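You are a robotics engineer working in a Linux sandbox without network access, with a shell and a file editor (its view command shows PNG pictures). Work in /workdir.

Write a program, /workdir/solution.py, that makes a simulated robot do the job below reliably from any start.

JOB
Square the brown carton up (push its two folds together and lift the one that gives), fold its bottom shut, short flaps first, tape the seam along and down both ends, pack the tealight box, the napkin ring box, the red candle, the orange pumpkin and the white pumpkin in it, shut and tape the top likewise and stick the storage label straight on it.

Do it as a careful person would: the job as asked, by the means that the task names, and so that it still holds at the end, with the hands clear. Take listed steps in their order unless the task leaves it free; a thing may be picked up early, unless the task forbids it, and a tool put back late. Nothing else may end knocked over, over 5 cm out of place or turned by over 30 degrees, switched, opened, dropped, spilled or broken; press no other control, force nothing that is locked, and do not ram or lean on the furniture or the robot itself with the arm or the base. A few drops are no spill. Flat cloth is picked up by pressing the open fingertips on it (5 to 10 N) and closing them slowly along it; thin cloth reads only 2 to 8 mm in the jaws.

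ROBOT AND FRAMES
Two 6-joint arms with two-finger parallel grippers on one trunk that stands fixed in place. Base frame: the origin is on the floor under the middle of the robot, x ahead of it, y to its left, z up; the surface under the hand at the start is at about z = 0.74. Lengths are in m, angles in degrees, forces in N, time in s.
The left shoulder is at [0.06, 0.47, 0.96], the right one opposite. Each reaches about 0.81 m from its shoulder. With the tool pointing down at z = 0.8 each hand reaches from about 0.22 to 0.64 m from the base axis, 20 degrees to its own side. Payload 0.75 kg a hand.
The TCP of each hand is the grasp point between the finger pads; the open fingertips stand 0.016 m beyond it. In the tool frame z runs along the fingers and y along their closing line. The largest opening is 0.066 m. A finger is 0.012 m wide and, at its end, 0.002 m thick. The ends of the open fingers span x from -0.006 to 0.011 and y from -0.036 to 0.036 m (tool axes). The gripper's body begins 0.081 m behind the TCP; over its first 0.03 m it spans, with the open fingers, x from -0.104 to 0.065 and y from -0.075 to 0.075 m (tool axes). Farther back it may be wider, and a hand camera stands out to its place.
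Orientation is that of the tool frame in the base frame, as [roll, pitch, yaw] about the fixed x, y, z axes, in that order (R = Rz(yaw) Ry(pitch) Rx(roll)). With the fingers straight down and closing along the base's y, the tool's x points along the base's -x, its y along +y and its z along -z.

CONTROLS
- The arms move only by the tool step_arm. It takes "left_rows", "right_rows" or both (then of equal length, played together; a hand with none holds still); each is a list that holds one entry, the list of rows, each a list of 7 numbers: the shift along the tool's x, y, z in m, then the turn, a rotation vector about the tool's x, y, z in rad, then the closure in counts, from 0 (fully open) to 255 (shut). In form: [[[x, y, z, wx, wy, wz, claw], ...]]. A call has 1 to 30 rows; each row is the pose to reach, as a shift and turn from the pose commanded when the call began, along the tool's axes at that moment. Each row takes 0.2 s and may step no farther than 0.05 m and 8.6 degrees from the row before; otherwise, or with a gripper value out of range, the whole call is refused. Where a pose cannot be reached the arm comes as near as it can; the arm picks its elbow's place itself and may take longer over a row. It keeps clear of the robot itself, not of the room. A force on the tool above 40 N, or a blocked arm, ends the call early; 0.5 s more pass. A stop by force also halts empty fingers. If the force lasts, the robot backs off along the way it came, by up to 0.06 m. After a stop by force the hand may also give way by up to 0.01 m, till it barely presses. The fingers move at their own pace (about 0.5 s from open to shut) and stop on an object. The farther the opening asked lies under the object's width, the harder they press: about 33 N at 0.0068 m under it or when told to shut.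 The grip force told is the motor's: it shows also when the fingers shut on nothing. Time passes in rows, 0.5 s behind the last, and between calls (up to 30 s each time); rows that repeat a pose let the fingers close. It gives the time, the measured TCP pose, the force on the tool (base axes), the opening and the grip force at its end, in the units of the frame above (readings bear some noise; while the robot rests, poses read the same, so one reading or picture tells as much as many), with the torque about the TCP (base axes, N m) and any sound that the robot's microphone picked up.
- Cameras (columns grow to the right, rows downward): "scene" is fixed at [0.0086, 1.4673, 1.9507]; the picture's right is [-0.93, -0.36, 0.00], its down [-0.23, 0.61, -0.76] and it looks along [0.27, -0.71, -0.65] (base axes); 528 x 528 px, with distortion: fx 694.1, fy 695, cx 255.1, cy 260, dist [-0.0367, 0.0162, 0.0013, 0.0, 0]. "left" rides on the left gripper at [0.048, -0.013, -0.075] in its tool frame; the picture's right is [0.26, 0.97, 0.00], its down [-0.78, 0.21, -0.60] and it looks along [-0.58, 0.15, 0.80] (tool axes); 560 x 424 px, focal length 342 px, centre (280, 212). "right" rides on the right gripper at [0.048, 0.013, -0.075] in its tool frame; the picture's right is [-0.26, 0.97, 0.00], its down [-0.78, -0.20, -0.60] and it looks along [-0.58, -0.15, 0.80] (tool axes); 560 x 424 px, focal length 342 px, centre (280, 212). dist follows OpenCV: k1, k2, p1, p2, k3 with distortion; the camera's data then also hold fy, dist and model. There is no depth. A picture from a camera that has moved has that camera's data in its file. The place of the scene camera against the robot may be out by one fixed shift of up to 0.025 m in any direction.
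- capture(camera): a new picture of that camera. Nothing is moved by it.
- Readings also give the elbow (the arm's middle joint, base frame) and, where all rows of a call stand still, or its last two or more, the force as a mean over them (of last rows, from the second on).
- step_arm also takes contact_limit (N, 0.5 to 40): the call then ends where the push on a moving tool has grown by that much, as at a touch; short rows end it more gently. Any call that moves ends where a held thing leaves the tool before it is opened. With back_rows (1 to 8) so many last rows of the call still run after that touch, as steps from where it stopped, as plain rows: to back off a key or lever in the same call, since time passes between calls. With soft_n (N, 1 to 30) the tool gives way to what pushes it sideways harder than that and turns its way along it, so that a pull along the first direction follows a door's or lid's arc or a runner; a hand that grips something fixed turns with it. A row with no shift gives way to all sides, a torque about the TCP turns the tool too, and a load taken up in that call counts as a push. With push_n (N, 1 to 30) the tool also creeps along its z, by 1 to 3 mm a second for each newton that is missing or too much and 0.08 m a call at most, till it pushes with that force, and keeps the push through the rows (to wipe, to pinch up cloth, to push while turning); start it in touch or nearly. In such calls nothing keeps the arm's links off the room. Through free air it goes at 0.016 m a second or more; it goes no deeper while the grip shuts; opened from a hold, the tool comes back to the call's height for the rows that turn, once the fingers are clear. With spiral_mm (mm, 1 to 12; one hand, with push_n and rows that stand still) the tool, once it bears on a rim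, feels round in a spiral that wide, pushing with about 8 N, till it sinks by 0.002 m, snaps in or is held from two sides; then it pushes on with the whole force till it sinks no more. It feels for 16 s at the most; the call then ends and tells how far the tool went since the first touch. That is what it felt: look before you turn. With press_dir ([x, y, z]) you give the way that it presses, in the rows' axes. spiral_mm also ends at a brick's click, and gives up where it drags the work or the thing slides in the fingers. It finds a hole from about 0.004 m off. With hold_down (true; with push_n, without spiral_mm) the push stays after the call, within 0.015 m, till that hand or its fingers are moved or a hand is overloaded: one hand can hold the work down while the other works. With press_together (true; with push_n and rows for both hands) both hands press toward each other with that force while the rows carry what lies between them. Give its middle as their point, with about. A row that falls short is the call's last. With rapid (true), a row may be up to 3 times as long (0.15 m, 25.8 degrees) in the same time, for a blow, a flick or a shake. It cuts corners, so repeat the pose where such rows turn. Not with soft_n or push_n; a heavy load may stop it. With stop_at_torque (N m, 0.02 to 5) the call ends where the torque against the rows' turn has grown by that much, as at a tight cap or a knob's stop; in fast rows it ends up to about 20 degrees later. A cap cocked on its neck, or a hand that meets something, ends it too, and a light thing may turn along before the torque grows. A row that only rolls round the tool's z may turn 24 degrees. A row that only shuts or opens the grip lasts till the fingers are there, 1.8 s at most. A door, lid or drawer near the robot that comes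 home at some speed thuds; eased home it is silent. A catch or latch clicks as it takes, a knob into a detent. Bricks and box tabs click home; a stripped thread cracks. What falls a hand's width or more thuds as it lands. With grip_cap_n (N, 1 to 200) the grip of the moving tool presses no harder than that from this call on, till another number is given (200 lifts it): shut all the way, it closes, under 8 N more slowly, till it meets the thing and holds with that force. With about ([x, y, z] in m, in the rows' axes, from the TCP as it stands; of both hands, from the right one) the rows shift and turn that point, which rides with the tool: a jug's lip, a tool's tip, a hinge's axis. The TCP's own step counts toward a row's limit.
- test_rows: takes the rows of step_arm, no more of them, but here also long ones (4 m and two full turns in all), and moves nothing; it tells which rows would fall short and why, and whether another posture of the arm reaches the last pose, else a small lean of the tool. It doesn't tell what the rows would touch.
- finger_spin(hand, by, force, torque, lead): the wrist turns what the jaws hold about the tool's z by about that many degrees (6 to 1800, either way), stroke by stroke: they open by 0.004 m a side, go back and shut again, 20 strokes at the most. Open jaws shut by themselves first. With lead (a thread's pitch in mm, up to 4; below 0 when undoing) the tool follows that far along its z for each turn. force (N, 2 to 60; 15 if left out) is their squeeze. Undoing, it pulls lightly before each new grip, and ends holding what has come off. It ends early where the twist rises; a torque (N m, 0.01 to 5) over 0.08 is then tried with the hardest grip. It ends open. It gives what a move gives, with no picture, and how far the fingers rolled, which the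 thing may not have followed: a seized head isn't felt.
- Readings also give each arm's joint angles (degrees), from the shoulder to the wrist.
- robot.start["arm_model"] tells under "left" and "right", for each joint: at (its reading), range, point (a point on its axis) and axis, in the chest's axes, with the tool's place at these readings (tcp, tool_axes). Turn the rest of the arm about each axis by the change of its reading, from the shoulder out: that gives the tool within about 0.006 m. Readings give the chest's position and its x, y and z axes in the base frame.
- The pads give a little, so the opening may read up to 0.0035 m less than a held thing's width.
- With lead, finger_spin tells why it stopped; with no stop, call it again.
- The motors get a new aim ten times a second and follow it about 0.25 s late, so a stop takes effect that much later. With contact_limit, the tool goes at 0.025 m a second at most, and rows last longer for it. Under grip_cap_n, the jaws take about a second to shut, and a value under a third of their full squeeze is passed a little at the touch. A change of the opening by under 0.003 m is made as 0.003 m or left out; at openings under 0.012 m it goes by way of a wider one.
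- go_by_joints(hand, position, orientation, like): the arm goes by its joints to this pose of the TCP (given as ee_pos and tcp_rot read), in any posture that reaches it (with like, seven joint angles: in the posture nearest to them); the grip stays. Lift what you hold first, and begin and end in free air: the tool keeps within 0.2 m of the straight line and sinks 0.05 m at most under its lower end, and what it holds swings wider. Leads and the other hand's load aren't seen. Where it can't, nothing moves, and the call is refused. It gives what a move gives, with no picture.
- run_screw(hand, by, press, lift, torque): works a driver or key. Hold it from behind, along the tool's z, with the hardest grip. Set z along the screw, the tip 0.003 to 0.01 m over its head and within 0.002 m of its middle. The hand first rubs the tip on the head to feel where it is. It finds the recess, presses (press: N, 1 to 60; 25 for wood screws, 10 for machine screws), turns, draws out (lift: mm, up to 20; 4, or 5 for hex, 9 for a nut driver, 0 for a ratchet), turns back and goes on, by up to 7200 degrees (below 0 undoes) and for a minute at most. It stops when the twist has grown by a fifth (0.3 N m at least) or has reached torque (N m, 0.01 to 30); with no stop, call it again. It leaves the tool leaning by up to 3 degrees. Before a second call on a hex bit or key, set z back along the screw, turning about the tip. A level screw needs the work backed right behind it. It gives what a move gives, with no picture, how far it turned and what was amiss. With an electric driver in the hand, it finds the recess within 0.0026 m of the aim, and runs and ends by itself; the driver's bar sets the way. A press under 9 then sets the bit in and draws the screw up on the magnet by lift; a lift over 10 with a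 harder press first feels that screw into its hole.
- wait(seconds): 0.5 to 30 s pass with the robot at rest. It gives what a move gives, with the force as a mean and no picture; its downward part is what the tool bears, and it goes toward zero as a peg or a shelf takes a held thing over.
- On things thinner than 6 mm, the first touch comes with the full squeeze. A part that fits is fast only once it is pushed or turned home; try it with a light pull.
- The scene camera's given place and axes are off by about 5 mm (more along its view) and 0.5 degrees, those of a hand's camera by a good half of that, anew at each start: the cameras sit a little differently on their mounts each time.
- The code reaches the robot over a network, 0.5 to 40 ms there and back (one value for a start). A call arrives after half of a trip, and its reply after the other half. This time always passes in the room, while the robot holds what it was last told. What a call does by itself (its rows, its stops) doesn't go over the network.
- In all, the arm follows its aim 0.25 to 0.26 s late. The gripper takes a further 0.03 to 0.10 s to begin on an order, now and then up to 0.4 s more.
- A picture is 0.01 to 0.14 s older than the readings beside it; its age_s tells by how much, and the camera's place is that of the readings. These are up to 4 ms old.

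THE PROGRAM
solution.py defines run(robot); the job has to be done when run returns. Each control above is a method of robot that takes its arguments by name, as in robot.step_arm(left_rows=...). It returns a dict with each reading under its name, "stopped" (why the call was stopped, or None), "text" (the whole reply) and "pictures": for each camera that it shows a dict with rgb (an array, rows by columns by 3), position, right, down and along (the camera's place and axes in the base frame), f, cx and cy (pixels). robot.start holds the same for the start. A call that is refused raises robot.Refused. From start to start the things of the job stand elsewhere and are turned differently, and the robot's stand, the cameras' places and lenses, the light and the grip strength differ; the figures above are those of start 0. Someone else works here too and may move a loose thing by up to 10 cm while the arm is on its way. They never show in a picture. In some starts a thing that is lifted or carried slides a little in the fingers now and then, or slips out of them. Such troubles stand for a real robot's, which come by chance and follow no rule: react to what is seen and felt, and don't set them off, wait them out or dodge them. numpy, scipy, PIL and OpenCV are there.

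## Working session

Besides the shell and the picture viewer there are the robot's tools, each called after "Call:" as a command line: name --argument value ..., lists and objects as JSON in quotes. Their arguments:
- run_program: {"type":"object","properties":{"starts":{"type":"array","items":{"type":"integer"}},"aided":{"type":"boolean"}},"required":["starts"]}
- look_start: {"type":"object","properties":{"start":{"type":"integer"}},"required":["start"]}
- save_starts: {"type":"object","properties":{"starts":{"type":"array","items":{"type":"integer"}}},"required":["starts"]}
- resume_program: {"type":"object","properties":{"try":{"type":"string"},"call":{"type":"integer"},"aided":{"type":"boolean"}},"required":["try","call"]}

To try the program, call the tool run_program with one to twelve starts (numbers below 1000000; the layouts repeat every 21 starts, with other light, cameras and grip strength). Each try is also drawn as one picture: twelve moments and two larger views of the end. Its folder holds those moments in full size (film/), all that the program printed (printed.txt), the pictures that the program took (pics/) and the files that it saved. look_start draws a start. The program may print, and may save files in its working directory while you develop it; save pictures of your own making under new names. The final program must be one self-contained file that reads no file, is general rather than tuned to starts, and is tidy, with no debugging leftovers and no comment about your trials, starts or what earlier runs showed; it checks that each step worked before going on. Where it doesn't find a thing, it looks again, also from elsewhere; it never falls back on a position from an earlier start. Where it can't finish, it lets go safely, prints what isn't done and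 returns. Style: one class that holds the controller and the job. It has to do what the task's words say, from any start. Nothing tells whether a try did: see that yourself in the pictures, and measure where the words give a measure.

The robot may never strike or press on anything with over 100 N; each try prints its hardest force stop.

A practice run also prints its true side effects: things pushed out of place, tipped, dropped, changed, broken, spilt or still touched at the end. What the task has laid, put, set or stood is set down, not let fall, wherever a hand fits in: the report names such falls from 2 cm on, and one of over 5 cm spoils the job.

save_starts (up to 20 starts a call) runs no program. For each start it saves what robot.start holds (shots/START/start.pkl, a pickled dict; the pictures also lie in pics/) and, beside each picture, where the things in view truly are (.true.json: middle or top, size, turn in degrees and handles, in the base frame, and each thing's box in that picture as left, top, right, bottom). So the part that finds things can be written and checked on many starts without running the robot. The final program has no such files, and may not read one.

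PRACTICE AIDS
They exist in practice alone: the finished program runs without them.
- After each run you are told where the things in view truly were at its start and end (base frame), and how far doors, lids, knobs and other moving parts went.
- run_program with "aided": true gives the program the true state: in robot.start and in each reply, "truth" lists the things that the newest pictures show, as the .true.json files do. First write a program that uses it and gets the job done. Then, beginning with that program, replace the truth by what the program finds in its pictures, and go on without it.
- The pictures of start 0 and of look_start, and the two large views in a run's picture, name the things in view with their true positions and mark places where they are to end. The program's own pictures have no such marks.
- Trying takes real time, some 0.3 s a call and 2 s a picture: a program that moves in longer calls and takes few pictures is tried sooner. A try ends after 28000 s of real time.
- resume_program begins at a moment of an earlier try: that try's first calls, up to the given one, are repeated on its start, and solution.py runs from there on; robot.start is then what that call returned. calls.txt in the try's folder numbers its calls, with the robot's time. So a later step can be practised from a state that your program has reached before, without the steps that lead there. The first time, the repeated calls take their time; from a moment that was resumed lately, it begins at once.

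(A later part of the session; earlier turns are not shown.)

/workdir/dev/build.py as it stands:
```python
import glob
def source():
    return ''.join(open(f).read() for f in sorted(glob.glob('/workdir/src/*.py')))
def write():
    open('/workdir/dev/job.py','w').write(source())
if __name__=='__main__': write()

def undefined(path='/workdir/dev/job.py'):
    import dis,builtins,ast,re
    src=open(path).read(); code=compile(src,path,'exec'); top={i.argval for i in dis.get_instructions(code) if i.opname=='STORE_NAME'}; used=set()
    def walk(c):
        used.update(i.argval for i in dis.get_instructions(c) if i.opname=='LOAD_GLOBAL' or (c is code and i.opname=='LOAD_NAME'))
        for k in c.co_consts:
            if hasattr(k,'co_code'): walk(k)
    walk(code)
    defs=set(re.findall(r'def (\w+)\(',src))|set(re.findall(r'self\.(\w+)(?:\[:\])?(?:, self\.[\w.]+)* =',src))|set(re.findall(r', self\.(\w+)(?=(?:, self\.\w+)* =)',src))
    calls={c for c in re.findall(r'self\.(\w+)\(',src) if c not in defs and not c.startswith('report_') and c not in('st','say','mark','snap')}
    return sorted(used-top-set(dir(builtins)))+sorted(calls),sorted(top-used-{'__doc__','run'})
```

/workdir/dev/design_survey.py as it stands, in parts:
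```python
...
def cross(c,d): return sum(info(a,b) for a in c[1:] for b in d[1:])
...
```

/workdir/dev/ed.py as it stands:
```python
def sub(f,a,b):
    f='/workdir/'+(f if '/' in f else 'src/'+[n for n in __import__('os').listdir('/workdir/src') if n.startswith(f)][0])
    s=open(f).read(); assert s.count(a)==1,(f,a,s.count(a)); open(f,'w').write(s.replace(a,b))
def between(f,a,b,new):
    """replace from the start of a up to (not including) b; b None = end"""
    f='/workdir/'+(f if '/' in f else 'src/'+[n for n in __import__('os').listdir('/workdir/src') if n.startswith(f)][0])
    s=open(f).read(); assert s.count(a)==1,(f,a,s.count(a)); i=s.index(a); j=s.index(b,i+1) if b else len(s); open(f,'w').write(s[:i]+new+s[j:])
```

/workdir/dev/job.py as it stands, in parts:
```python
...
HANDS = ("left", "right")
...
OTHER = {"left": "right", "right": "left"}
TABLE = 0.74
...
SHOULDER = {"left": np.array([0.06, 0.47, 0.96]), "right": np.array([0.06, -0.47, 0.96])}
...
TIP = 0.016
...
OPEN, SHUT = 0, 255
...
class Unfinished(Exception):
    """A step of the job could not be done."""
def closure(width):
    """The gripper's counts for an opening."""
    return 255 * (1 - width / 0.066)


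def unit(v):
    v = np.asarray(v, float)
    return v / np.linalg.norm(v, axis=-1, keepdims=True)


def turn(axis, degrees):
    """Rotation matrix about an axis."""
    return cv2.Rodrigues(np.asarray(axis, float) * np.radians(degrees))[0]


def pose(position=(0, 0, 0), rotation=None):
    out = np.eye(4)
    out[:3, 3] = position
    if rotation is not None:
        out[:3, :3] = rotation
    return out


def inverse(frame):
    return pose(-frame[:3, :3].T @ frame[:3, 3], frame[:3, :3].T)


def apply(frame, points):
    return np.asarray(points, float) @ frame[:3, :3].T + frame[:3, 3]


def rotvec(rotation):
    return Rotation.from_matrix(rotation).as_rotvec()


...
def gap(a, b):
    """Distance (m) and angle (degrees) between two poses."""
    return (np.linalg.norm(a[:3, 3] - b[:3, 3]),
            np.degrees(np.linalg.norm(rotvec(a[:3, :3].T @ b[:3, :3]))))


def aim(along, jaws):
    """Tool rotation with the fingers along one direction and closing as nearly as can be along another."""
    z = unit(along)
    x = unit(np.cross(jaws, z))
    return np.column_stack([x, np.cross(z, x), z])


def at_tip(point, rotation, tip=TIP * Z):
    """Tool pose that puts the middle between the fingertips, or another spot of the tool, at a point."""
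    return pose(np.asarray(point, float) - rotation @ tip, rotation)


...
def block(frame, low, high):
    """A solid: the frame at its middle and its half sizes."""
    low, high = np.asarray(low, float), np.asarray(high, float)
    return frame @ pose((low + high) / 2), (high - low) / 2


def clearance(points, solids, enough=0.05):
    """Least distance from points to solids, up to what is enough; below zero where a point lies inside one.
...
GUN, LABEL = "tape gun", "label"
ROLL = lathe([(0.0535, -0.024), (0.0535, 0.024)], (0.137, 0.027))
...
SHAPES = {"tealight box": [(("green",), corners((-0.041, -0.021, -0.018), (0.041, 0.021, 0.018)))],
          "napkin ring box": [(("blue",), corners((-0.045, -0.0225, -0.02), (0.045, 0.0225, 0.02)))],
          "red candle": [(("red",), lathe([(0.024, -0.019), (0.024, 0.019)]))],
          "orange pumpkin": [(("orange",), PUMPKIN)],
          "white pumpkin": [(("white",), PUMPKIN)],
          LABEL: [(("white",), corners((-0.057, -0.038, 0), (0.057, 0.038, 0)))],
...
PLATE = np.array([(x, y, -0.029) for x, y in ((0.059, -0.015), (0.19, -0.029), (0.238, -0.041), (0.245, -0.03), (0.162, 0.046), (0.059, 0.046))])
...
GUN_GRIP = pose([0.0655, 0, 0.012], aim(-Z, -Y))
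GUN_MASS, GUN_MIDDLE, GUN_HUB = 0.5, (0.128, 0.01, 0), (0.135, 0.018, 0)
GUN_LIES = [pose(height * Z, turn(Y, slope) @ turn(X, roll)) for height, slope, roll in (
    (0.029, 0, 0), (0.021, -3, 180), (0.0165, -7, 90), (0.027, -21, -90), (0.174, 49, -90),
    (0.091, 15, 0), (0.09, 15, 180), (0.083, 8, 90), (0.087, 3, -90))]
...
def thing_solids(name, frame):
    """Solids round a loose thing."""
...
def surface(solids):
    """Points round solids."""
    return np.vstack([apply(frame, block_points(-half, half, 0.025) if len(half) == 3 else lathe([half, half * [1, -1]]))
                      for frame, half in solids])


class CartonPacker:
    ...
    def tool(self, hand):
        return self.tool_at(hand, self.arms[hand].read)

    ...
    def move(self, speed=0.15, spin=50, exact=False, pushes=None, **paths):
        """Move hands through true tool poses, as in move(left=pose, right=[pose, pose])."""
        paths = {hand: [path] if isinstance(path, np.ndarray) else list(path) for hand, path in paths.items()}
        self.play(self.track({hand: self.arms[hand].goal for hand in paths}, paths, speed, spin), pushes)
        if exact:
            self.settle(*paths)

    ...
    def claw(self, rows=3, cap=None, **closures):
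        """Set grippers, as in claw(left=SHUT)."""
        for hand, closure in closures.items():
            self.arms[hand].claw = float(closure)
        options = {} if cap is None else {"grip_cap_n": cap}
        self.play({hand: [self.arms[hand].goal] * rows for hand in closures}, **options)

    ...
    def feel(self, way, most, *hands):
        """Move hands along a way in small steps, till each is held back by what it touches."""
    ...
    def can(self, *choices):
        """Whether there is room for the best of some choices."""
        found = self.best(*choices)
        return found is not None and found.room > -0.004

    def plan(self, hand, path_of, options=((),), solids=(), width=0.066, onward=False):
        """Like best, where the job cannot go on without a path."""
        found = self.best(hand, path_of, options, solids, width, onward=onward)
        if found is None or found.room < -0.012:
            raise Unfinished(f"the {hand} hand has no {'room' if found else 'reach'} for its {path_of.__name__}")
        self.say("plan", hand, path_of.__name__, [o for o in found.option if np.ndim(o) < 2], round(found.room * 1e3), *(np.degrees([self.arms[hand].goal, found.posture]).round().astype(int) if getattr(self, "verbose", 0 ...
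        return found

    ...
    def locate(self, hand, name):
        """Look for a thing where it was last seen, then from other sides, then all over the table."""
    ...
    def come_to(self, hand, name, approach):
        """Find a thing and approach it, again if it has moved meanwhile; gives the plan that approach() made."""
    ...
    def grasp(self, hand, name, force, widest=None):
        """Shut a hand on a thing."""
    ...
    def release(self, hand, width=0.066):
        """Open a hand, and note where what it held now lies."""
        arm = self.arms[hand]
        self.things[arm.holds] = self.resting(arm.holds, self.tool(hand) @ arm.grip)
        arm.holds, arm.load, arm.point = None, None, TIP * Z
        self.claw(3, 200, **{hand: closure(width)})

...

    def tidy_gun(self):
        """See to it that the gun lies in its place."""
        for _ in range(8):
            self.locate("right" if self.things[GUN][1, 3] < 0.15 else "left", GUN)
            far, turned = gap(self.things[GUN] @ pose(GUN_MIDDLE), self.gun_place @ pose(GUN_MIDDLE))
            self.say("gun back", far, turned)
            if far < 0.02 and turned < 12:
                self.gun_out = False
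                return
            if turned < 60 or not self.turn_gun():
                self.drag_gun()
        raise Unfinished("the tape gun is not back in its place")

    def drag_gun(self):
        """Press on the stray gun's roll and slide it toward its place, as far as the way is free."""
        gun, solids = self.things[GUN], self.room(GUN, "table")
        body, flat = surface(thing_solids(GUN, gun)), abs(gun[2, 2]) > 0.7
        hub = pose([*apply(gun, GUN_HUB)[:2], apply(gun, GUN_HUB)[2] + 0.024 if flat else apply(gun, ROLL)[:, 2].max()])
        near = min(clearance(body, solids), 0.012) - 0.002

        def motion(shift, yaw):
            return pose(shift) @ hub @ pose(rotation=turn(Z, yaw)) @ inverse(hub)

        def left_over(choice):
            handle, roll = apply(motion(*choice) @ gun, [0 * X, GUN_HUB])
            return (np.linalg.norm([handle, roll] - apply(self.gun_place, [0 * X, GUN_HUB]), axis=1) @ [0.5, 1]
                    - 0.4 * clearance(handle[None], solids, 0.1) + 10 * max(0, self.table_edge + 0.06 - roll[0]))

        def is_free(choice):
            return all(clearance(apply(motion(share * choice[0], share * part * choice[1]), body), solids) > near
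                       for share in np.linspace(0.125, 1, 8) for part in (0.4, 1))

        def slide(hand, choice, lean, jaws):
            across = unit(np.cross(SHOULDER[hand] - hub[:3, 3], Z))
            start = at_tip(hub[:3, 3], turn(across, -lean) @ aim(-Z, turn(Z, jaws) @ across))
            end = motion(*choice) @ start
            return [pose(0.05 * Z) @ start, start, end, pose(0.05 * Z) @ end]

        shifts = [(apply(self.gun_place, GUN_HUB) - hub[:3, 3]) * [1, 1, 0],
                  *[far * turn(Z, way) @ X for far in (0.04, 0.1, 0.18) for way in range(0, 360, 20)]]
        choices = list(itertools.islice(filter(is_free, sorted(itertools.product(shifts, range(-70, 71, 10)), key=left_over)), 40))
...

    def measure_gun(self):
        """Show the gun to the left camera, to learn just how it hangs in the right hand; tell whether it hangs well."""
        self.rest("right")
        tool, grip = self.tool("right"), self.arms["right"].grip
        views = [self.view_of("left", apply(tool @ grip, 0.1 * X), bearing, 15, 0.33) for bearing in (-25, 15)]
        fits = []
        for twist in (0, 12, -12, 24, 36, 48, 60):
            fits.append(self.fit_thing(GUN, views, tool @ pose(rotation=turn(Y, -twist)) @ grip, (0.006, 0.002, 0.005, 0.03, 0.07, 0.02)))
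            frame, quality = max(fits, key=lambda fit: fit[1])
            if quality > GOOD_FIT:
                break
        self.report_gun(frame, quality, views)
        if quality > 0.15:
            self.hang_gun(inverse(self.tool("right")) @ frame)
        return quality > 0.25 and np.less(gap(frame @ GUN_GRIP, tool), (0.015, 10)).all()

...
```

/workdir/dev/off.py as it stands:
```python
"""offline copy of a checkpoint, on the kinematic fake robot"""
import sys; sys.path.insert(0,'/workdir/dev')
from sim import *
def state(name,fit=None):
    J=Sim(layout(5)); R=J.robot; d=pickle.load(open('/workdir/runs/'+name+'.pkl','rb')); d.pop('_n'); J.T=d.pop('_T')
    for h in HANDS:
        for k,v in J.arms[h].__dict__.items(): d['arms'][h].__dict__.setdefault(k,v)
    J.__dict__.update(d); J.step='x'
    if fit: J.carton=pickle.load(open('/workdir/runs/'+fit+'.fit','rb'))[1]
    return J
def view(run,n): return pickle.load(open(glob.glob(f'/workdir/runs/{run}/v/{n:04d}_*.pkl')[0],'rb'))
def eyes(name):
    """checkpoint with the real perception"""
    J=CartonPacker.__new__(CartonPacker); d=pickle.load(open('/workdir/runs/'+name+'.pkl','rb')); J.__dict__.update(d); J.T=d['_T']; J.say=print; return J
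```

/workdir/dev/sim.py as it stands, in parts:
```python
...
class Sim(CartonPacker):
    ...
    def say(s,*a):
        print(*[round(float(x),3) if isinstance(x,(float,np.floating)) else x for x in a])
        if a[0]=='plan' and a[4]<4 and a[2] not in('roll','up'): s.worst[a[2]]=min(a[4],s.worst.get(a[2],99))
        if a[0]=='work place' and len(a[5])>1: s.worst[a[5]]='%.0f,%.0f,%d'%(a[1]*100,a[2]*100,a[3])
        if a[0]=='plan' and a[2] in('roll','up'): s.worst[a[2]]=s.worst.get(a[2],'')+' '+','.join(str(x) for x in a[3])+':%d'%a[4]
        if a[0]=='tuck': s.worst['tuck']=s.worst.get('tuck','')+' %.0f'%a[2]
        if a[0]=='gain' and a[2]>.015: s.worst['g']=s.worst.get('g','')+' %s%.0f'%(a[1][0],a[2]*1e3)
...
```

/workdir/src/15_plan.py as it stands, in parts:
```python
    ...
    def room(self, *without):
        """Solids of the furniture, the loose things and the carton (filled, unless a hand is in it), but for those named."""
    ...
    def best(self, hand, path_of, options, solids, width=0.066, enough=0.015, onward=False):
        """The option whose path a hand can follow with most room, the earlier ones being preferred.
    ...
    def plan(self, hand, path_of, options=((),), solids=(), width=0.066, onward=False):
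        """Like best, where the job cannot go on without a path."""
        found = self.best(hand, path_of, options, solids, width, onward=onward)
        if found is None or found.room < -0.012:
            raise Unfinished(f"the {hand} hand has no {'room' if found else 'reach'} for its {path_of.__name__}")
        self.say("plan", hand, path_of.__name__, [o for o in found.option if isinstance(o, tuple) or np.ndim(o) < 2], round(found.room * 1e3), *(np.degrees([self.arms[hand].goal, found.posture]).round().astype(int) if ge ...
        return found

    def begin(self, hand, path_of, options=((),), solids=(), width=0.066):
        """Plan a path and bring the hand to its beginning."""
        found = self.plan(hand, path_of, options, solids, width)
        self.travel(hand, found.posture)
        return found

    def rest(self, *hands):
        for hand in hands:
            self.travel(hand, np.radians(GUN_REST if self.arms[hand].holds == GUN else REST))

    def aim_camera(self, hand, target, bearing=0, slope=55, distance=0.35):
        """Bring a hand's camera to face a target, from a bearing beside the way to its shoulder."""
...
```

View /tmp/a.png

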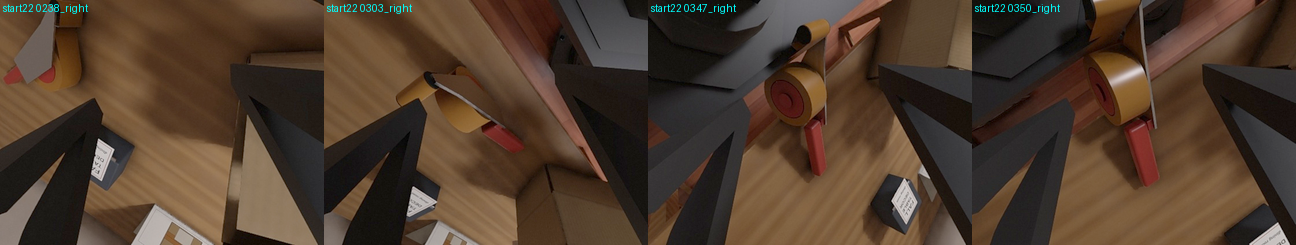

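```bash
cd /workdir/dev && python3 - <<'E'
from ed import *
between('50','    def tidy_gun(self):','    def measure_gun(','''    def tidy_gun(self):
        """See to it that the gun lies in its place, right side up."""
        for _ in range(8):
            self.locate("right" if self.things[GUN][1, 3] < 0.15 else "left", GUN)
            far, turned = gap(self.things[GUN] @ pose(GUN_MIDDLE), self.gun_place @ pose(GUN_MIDDLE))
            self.say("gun back", far, turned, self.things[GUN][2, :3].round(1))
            if far < 0.02 and turned < 12:
                self.gun_out = False
                return
            self.arms["right"].claw, self.arms["right"].point = OPEN, TIP * Z
            if not (self.things[GUN][2, 2] < -0.7 and self.flip_gun() or self.steer_gun()):
                self.drag_gun()
        raise Unfinished("the tape gun is not back in its place")

    def gun_slides(self, yaws):
        """The free ways along the table that bring the stray gun nearest to its place, each as a list of motions."""
        gun, solids = self.things[GUN], self.room(GUN, "table")
        body, hub = surface(thing_solids(GUN, gun)), pose(apply(gun, GUN_HUB))
        near = min(clearance(body, solids), 0.012) - 0.002

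        def left_over(motion):
            handle, roll = apply(motion @ gun, [0 * X, GUN_HUB])
            return (np.linalg.norm([handle, roll] - apply(self.gun_place, [0 * X, GUN_HUB]), axis=1) @ [0.7, 1]
                    - 0.4 * clearance(handle[None], solids, 0.1) + 10 * max(0, self.table_edge + 0.07 - roll[0]))

        def way(shift, yaw, shares):
            return [pose(share * shift) @ hub @ pose(rotation=turn(Z, share * yaw)) @ inverse(hub) for share in shares]

        shifts = [(apply(self.gun_place, GUN_HUB) - hub[:3, 3]) * [1, 1, 0],
                  *[far * turn(Z, bearing) @ X for far in (0.04, 0.1, 0.18) for bearing in range(0, 360, 20)]]
        choices = sorted(itertools.product(shifts, yaws), key=lambda choice: left_over(*way(*choice, [1])))
        ways = (way(*choice, np.linspace(0, 1, 11)) for choice in choices)
        return list(itertools.islice((way for way in ways if all(clearance(apply(step, body), solids) > near for step in way)), 30))

    def pinch_gun(self, path_of, options):
        """Pinch the stray gun's handle from above, if there is room for that and for one of some paths on; gives the path."""
        def pinch(jaws, pitch, *option):
            gun = self.things[GUN]
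            across = unit(np.cross(gun[:3, 0], Z))
            grip = at_tip(apply(gun, 0.01 * X), turn(across, pitch) @ aim(-Z, jaws * across), PINCH)
            path = path_of(grip, *option)
            return [grip @ pose(-0.07 * Z), *path, path[-1] @ pose(-0.07 * Z)]

        grips = list(itertools.product((1, -1), (0, 25, -25, 45, -45)))
        choices = "right", pinch, [(*grip, *option) for option in options for grip in grips], self.room(GUN), 0.05
        found = self.best(*choices)
        if found is None or found.room < 0.007:
            return None
        path = self.come_to("right", GUN, lambda: self.begin(*choices)).path
        self.claw(right=closure(0.05))
        self.move(0.05, exact=True, right=path[1])
        self.grasp("right", GUN, 18, 0.036)
        return path[2:]

    def steer_gun(self):
        """Slide the stray gun toward its place by its handle, and tip it over there if it stands on edge; tell whether there was room."""
        def steer(grip, way):
            gun = way[-1] @ self.things[GUN]
            foot = pose([*apply(gun, np.subtract(GUN_HUB, 0.024 * Z))[:2], TABLE])
            tilts = [foot @ pose(rotation=turn(np.cross(gun[:3, 2], Z), tilt)) @ inverse(foot) @ way[-1] for tilt in (25, 50)]
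            return [motion @ grip for motion in way + tilts * int(abs(gun[2, 2]) < 0.5)]

        path = self.pinch_gun(steer, [(way,) for way in self.gun_slides(range(-200, 201, 5))])
        if path:
            self.move(0.07, 35, right=[*path[:-1], path[-2]])
            self.things[GUN] = self.tool("right") @ self.arms["right"].grip
            self.release("right", 0.05)
            self.move(right=path[-1])
        return bool(path)

    def drag_gun(self):
        """Press on the stray gun's roll with the hand that reaches it, and drag it toward its place."""
        gun, solids, ways = self.things[GUN], self.room(GUN, "table"), self.gun_slides([0])
        hub, flat = apply(gun, GUN_HUB), abs(gun[2, 2]) > 0.7
        hub[2] = hub[2] + 0.024 if flat else apply(gun, ROLL)[:, 2].max()

        def drag(hand, motion, lean, jaws):
            across = unit(np.cross(SHOULDER[hand] - hub, Z))
            start = at_tip(hub, turn(across, -lean) @ aim(-Z, turn(Z, jaws) @ across))
            return [pose(0.05 * Z) @ start, start, motion @ start, pose(0.05 * Z) @ motion @ start]

        stances = [*itertools.product((10, 30, 50), (0, 180)), *itertools.product([0], (45, -45, 90, -90, 135, -135))]
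        options = {hand: [(hand, way[-1], *stance) for way in ways for stance in stances] for hand in HANDS}
        solids.append(block(gun, [-0.047, -0.01, -0.014], [0.04, 0.01, 0.014]))
        hand = "right" if self.can("right", drag, options["right"], solids) else "left"
        self.rest(OTHER[hand])
        self.arms[hand].claw, self.arms[hand].point = closure(0.05 if flat else 0.02), TIP * Z
        path = self.begin(hand, drag, options[hand], solids).path
        self.move(0.04, **{hand: path[1]})
        pull = 4 * unit((path[2] - path[1])[:3, 3] + 0.01 * Z) - 8 * Z
        for stage, push in ((1, -8 * Z), (1, pull), (2, pull), (2, pull), (2, 0 * Z), (3, 0 * Z)):
            self.move(0.05, pushes={hand: push}, **{hand: [path[stage]] * 2})
        self.things[GUN] = path[2] @ inverse(path[1]) @ gun
        self.rest("left")

    def flip_gun(self):
        """Lift the overturned gun so that it dangles, turn it round, set its head down and draw it flat; tell whether there was room."""
        def lay(place, jaws, length):
            return [place @ at_tip([0.29 - (length + 0.05) * np.sin(angle), 0, max(length * np.cos(angle) - 0.029, 0.002)],
                                   turn(Y, 25 * angle - 45) @ aim(-Z, jaws * Y), PINCH) for angle in np.linspace(0, 1.5, 8)]

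        def flip(grip, place, sense):
            ahead = unit(self.things[GUN][:3, 0] * [1, 1, 0])
            up = [pose(0.25 * (1 - np.cos(angle)) * ahead + 0.275 * np.sin(angle) * Z) @ grip for angle in (0, 0.45, 0.9, 1.4)]
            down = lay(place, np.sign(grip[:3, 1] @ np.cross(ahead, Z)), 0.285)
            swing = rotvec(down[0][:3, :3] @ grip[:3, :3].T)
            swing -= (sense * swing[2] < 0) * 2 * np.pi * unit(swing)
            over = [at_tip(apply(up[-1], PINCH) * (1 - share) + apply(down[0], PINCH) * share + 0.02 * Z,
                           turn(swing, np.degrees(share)) @ grip[:3, :3], PINCH) for share in np.linspace(0, 1, 6)]
            return [*up, *over, down[0], *lay(place, np.sign(down[0][:3, 1] @ place[:3, 1]), 0.25)]

        places = [self.gun_place @ pose(rotation=turn(Z, yaw)) for yaw in (0, -35, -70, 35)]
        path = self.pinch_gun(flip, [(place, sense) for place in places for sense in (1, -1) if clearance(
            surface(thing_solids(GUN, place @ pose(0.06 * X))), self.room(GUN, "table")) > 0.025])
        if path:
            place = max(places, key=lambda place: abs(path[-1][:3, 1] @ place[:3, 1]))
            self.move(0.08, pushes={"right": 9.81 * GUN_MASS * Z}, right=path[:3])
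            self.move(0.08, 35, right=path[3:10])
            self.feel(-Z, 0.07, "right")
            length = apply(self.tool("right"), PINCH)[2] - TABLE + 0.003
            self.move(0.07, pushes={"right": 0 * Z}, right=lay(place, np.sign(path[-1][:3, 1] @ place[:3, 1]), length))
            self.release("right", 0.05)
            self.things[GUN] = place
            self.move(right=path[-1])
        return bool(path)

''')
sub('50','''            self.things[GUN] = self.tool("right") @ self.arms["right"].grip
''','')
sub('10','GUN_MASS, GUN_MIDDLE, GUN_HUB','PINCH = 0.01 * Z\nGUN_MASS, GUN_MIDDLE, GUN_HUB')
sub('15','[o for o in found.option if isinstance(o, tuple) or np.ndim(o) < 2]','[o for o in found.option if np.ndim(o) < 2]')
E
python3 build.py; cat > x_t.py <<'E'
from off import *
import time
rng=np.random.default_rng(int(sys.argv[1]))
P=np.vstack([p for _,p in SHAPES[GUN]]+[PLATE])
for s in sys.argv[2:]:
  for st in ('fold_long_flaps','fold_long_flaps2'):
    if not os.path.exists(f'/workdir/runs/101_start{s}/{st}.pkl'): continue
    for k in range(3):
        J=state(f'101_start{s}/{st}'); J.gun_place=J.things[GUN]; J.gun_out=True; t=time.time(); J.rest(*HANDS)
        while True:
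            lie=rng.choice([0,1,1,2,3,4]); c=np.array([rng.uniform(.33,.6),rng.uniform(-.65,.05),TABLE]); f=pose(c,turn(Z,rng.uniform(0,360)))@pose([-.128,0,0])@GUN_LIES[lie]
            if clearance(surface(thing_solids(GUN,f)),J.room(GUN,'table'))>0 and c[0]>J.table_edge+.03 and np.linalg.norm((c-J.carton.frame[:3,3])[:2])>.12: break
        J.things[GUN]=f; log=[]
        J.locate=lambda h,n: J.aim_camera(h,apply(J.things[n],.085*X),0,62,.3)
        J.come_to=lambda h,n,a: a()
        J.say=lambda *a: log.append('%.2f/%d'%a[1:3] if a[0]=='gun back' else f'{a[2]}{len(a[3])}:{a[4]}' if a[0]=='plan' else '')
        try: J.tidy_gun(); r='ok'
        except Unfinished as e: r=str(e)
        print(s,st[-1],lie,c[:2].round(2),'yaw %d'%np.degrees(np.arctan2(f[1,0],f[0,0])),*[l for l in log if l][:9],r,round(time.time()-t),flush=True)
E
(python3 x_t.py 1 21 25 29 > /tmp/o1 2>&1 & python3 x_t.py 2 34 37 40 > /tmp/o2 2>&1; wait); cat /tmp/o1 /tmp/o2 | cut -c1-170
```

```text
21 s 1 [ 0.59 -0.55] yaw -18 0.32/179 pinch2:16 0.03/30 pinch2:19 0.00/0 ok 4
21 s 2 [ 0.41 -0.35] yaw -62 0.15/107 drag3:50 0.14/107 drag3:50 0.13/107 drag3:50 0.11/107 drag3:50 0.13/107 the tape gun is not back in its place 88
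21 s 1 [ 0.48 -0.63] yaw -88 0.39/177 pinch2:16 0.03/20 pinch2:19 0.00/0 ok 4
21 2 1 [ 0.48 -0.42] yaw -76 0.18/177 pinch3:15 0.08/35 pinch2:19 0.00/0 ok 2
21 2 0 [ 0.45 -0.56] yaw 145 0.32/133 pinch2:17 0.00/1 ok 1
21 2 1 [ 0.38 -0.47] yaw -89 0.26/177 pinch3:15 0.08/35 pinch2:19 0.00/0 ok 2
25 s 0 [0.46 0.04] yaw -13 the right camera cannot be brought to face [0.42 0.05 0.77] 0
25 s 1 [ 0.53 -0.27] yaw 99 0.13/177 drag3:41 0.00/177 pinch3:16 0.08/34 pinch2:24 0.00/0 ok 12
25 s 3 [ 0.59 -0.29] yaw 41 0.17/90 pinch2:13 0.07/21 pinch2:23 0.00/1 ok 9
25 2 3 [ 0.34 -0.28] yaw 165 0.12/146 pinch2:13 0.07/18 pinch2:23 0.00/1 ok 11
25 2 3 [ 0.55 -0.52] yaw 29 0.20/90 pinch2:13 0.07/19 pinch2:23 0.00/0 ok 10
25 2 4 [ 0.4  -0.65] yaw -127 0.25/120 pinch2:50 0.02/61 pinch2:23 0.00/1 ok 3
29 s 0 [ 0.49 -0.63] yaw -117 0.23/139 pinch2:23 0.00/0 ok 1
29 s 1 [ 0.55 -0.03] yaw -122 0.41/177 drag3:-5 0.58/177 drag3:48 0.49/177 drag3:18 0.45/177 drag3:21 0.48/177 the tape gun is not back in its place 30
29 s 3 [ 0.43 -0.43] yaw -111 0.03/161 pinch2:13 0.07/19 pinch2:20 0.00/0 ok 11
29 2 3 [ 0.44 -0.65] yaw 94 0.23/101 pinch2:13 0.07/16 pinch2:23 0.00/1 ok 10
29 2 1 [ 0.44 -0.58] yaw -132 0.15/177 pinch3:15 0.08/35 pinch2:26 0.00/0 ok 2
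29 2 1 [ 0.56 -0.21] yaw -68 0.24/177 drag3:42 0.21/177 pinch2:16 0.03/17 pinch2:23 0.00/2 ok 11
34 s 0 [ 0.37 -0.35] yaw -119 0.05/146 pinch2:19 0.00/23 pinch2:23 0.00/1 ok 3
34 s 1 [ 0.44 -0.52] yaw 124 0.18/177 pinch3:16 0.15/69 pinch2:25 0.00/0 ok 2
34 s 2 [ 0.57 -0.11] yaw 114 0.27/122 the left hand has no reach for its drag 2
34 2 2 [ 0.58 -0.32] yaw -110 0.16/145 drag3:35 0.04/145 drag3:50 0.01/145 drag3:50 0.04/145 drag3:50 0.01/145 the tape gun is not back in its place 76
34 2 3 [ 0.36 -0.51] yaw -41 0.18/120 pinch2:13 0.07/20 pinch2:23 0.01/25 pinch2:23 0.00/0 ok 10
34 2 3 [ 0.47 -0.5 ] yaw 36 0.17/90 pinch2:13 0.07/17 pinch2:23 0.00/7 ok 10
37 s 2 [ 0.52 -0.33] yaw -36 0.18/94 drag3:21 0.06/94 drag3:16 0.07/94 drag3:20 0.06/94 drag3:16 0.07/94 the tape gun is not back in its place 82
37 s 0 [ 0.56 -0.38] yaw -9 0.23/10 pinch2:20 0.00/4 ok 3
37 s 3 [ 0.54 -0.36] yaw 70 0.22/99 pinch2:13 0.07/6 pinch2:20 0.00/3 ok 16
37 2 2 [ 0.38 -0.52] yaw -142 0.34/148 drag3:18 0.02/148 drag3:30 0.03/148 drag3:30 0.02/148 drag3:30 0.03/148 the tape gun is not back in its place 68
37 2 0 [ 0.45 -0.31] yaw -136 0.14/135 pinch2:20 0.11/30 pinch2:19 0.00/14 pinch2:16 0.00/0 ok 8
37 2 2 [ 0.5 -0.3] yaw -12 0.13/90 drag3:50 0.05/90 drag3:39 0.02/90 drag3:39 0.05/90 drag3:39 0.02/90 the tape gun is not back in its place 80
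40 s 2 [ 0.52 -0.26] yaw 15 0.09/91 drag3:41 0.01/91 drag3:50 0.01/91 drag3:50 0.01/91 drag3:50 0.01/91 the tape gun is not back in its place 79
40 s 0 [ 0.41 -0.64] yaw -62 0.32/67 pinch2:23 0.00/2 ok 1
40 s 0 [ 0.36 -0.61] yaw -6 0.29/11 pinch2:16 0.00/1 ok 1
40 2 1 [ 0.42 -0.62] yaw 140 0.29/177 pinch3:16 0.08/35 pinch2:26 0.00/0 ok 2
40 2 1 [ 0.43 -0.28] yaw 2 0.04/179 pinch3:16 0.08/35 pinch2:26 0.00/0 ok 2
40 2 4 [ 0.39 -0.34] yaw 108 0.10/154 pinch2:50 0.02/66 pinch2:23 0.00/1 ok 3
```

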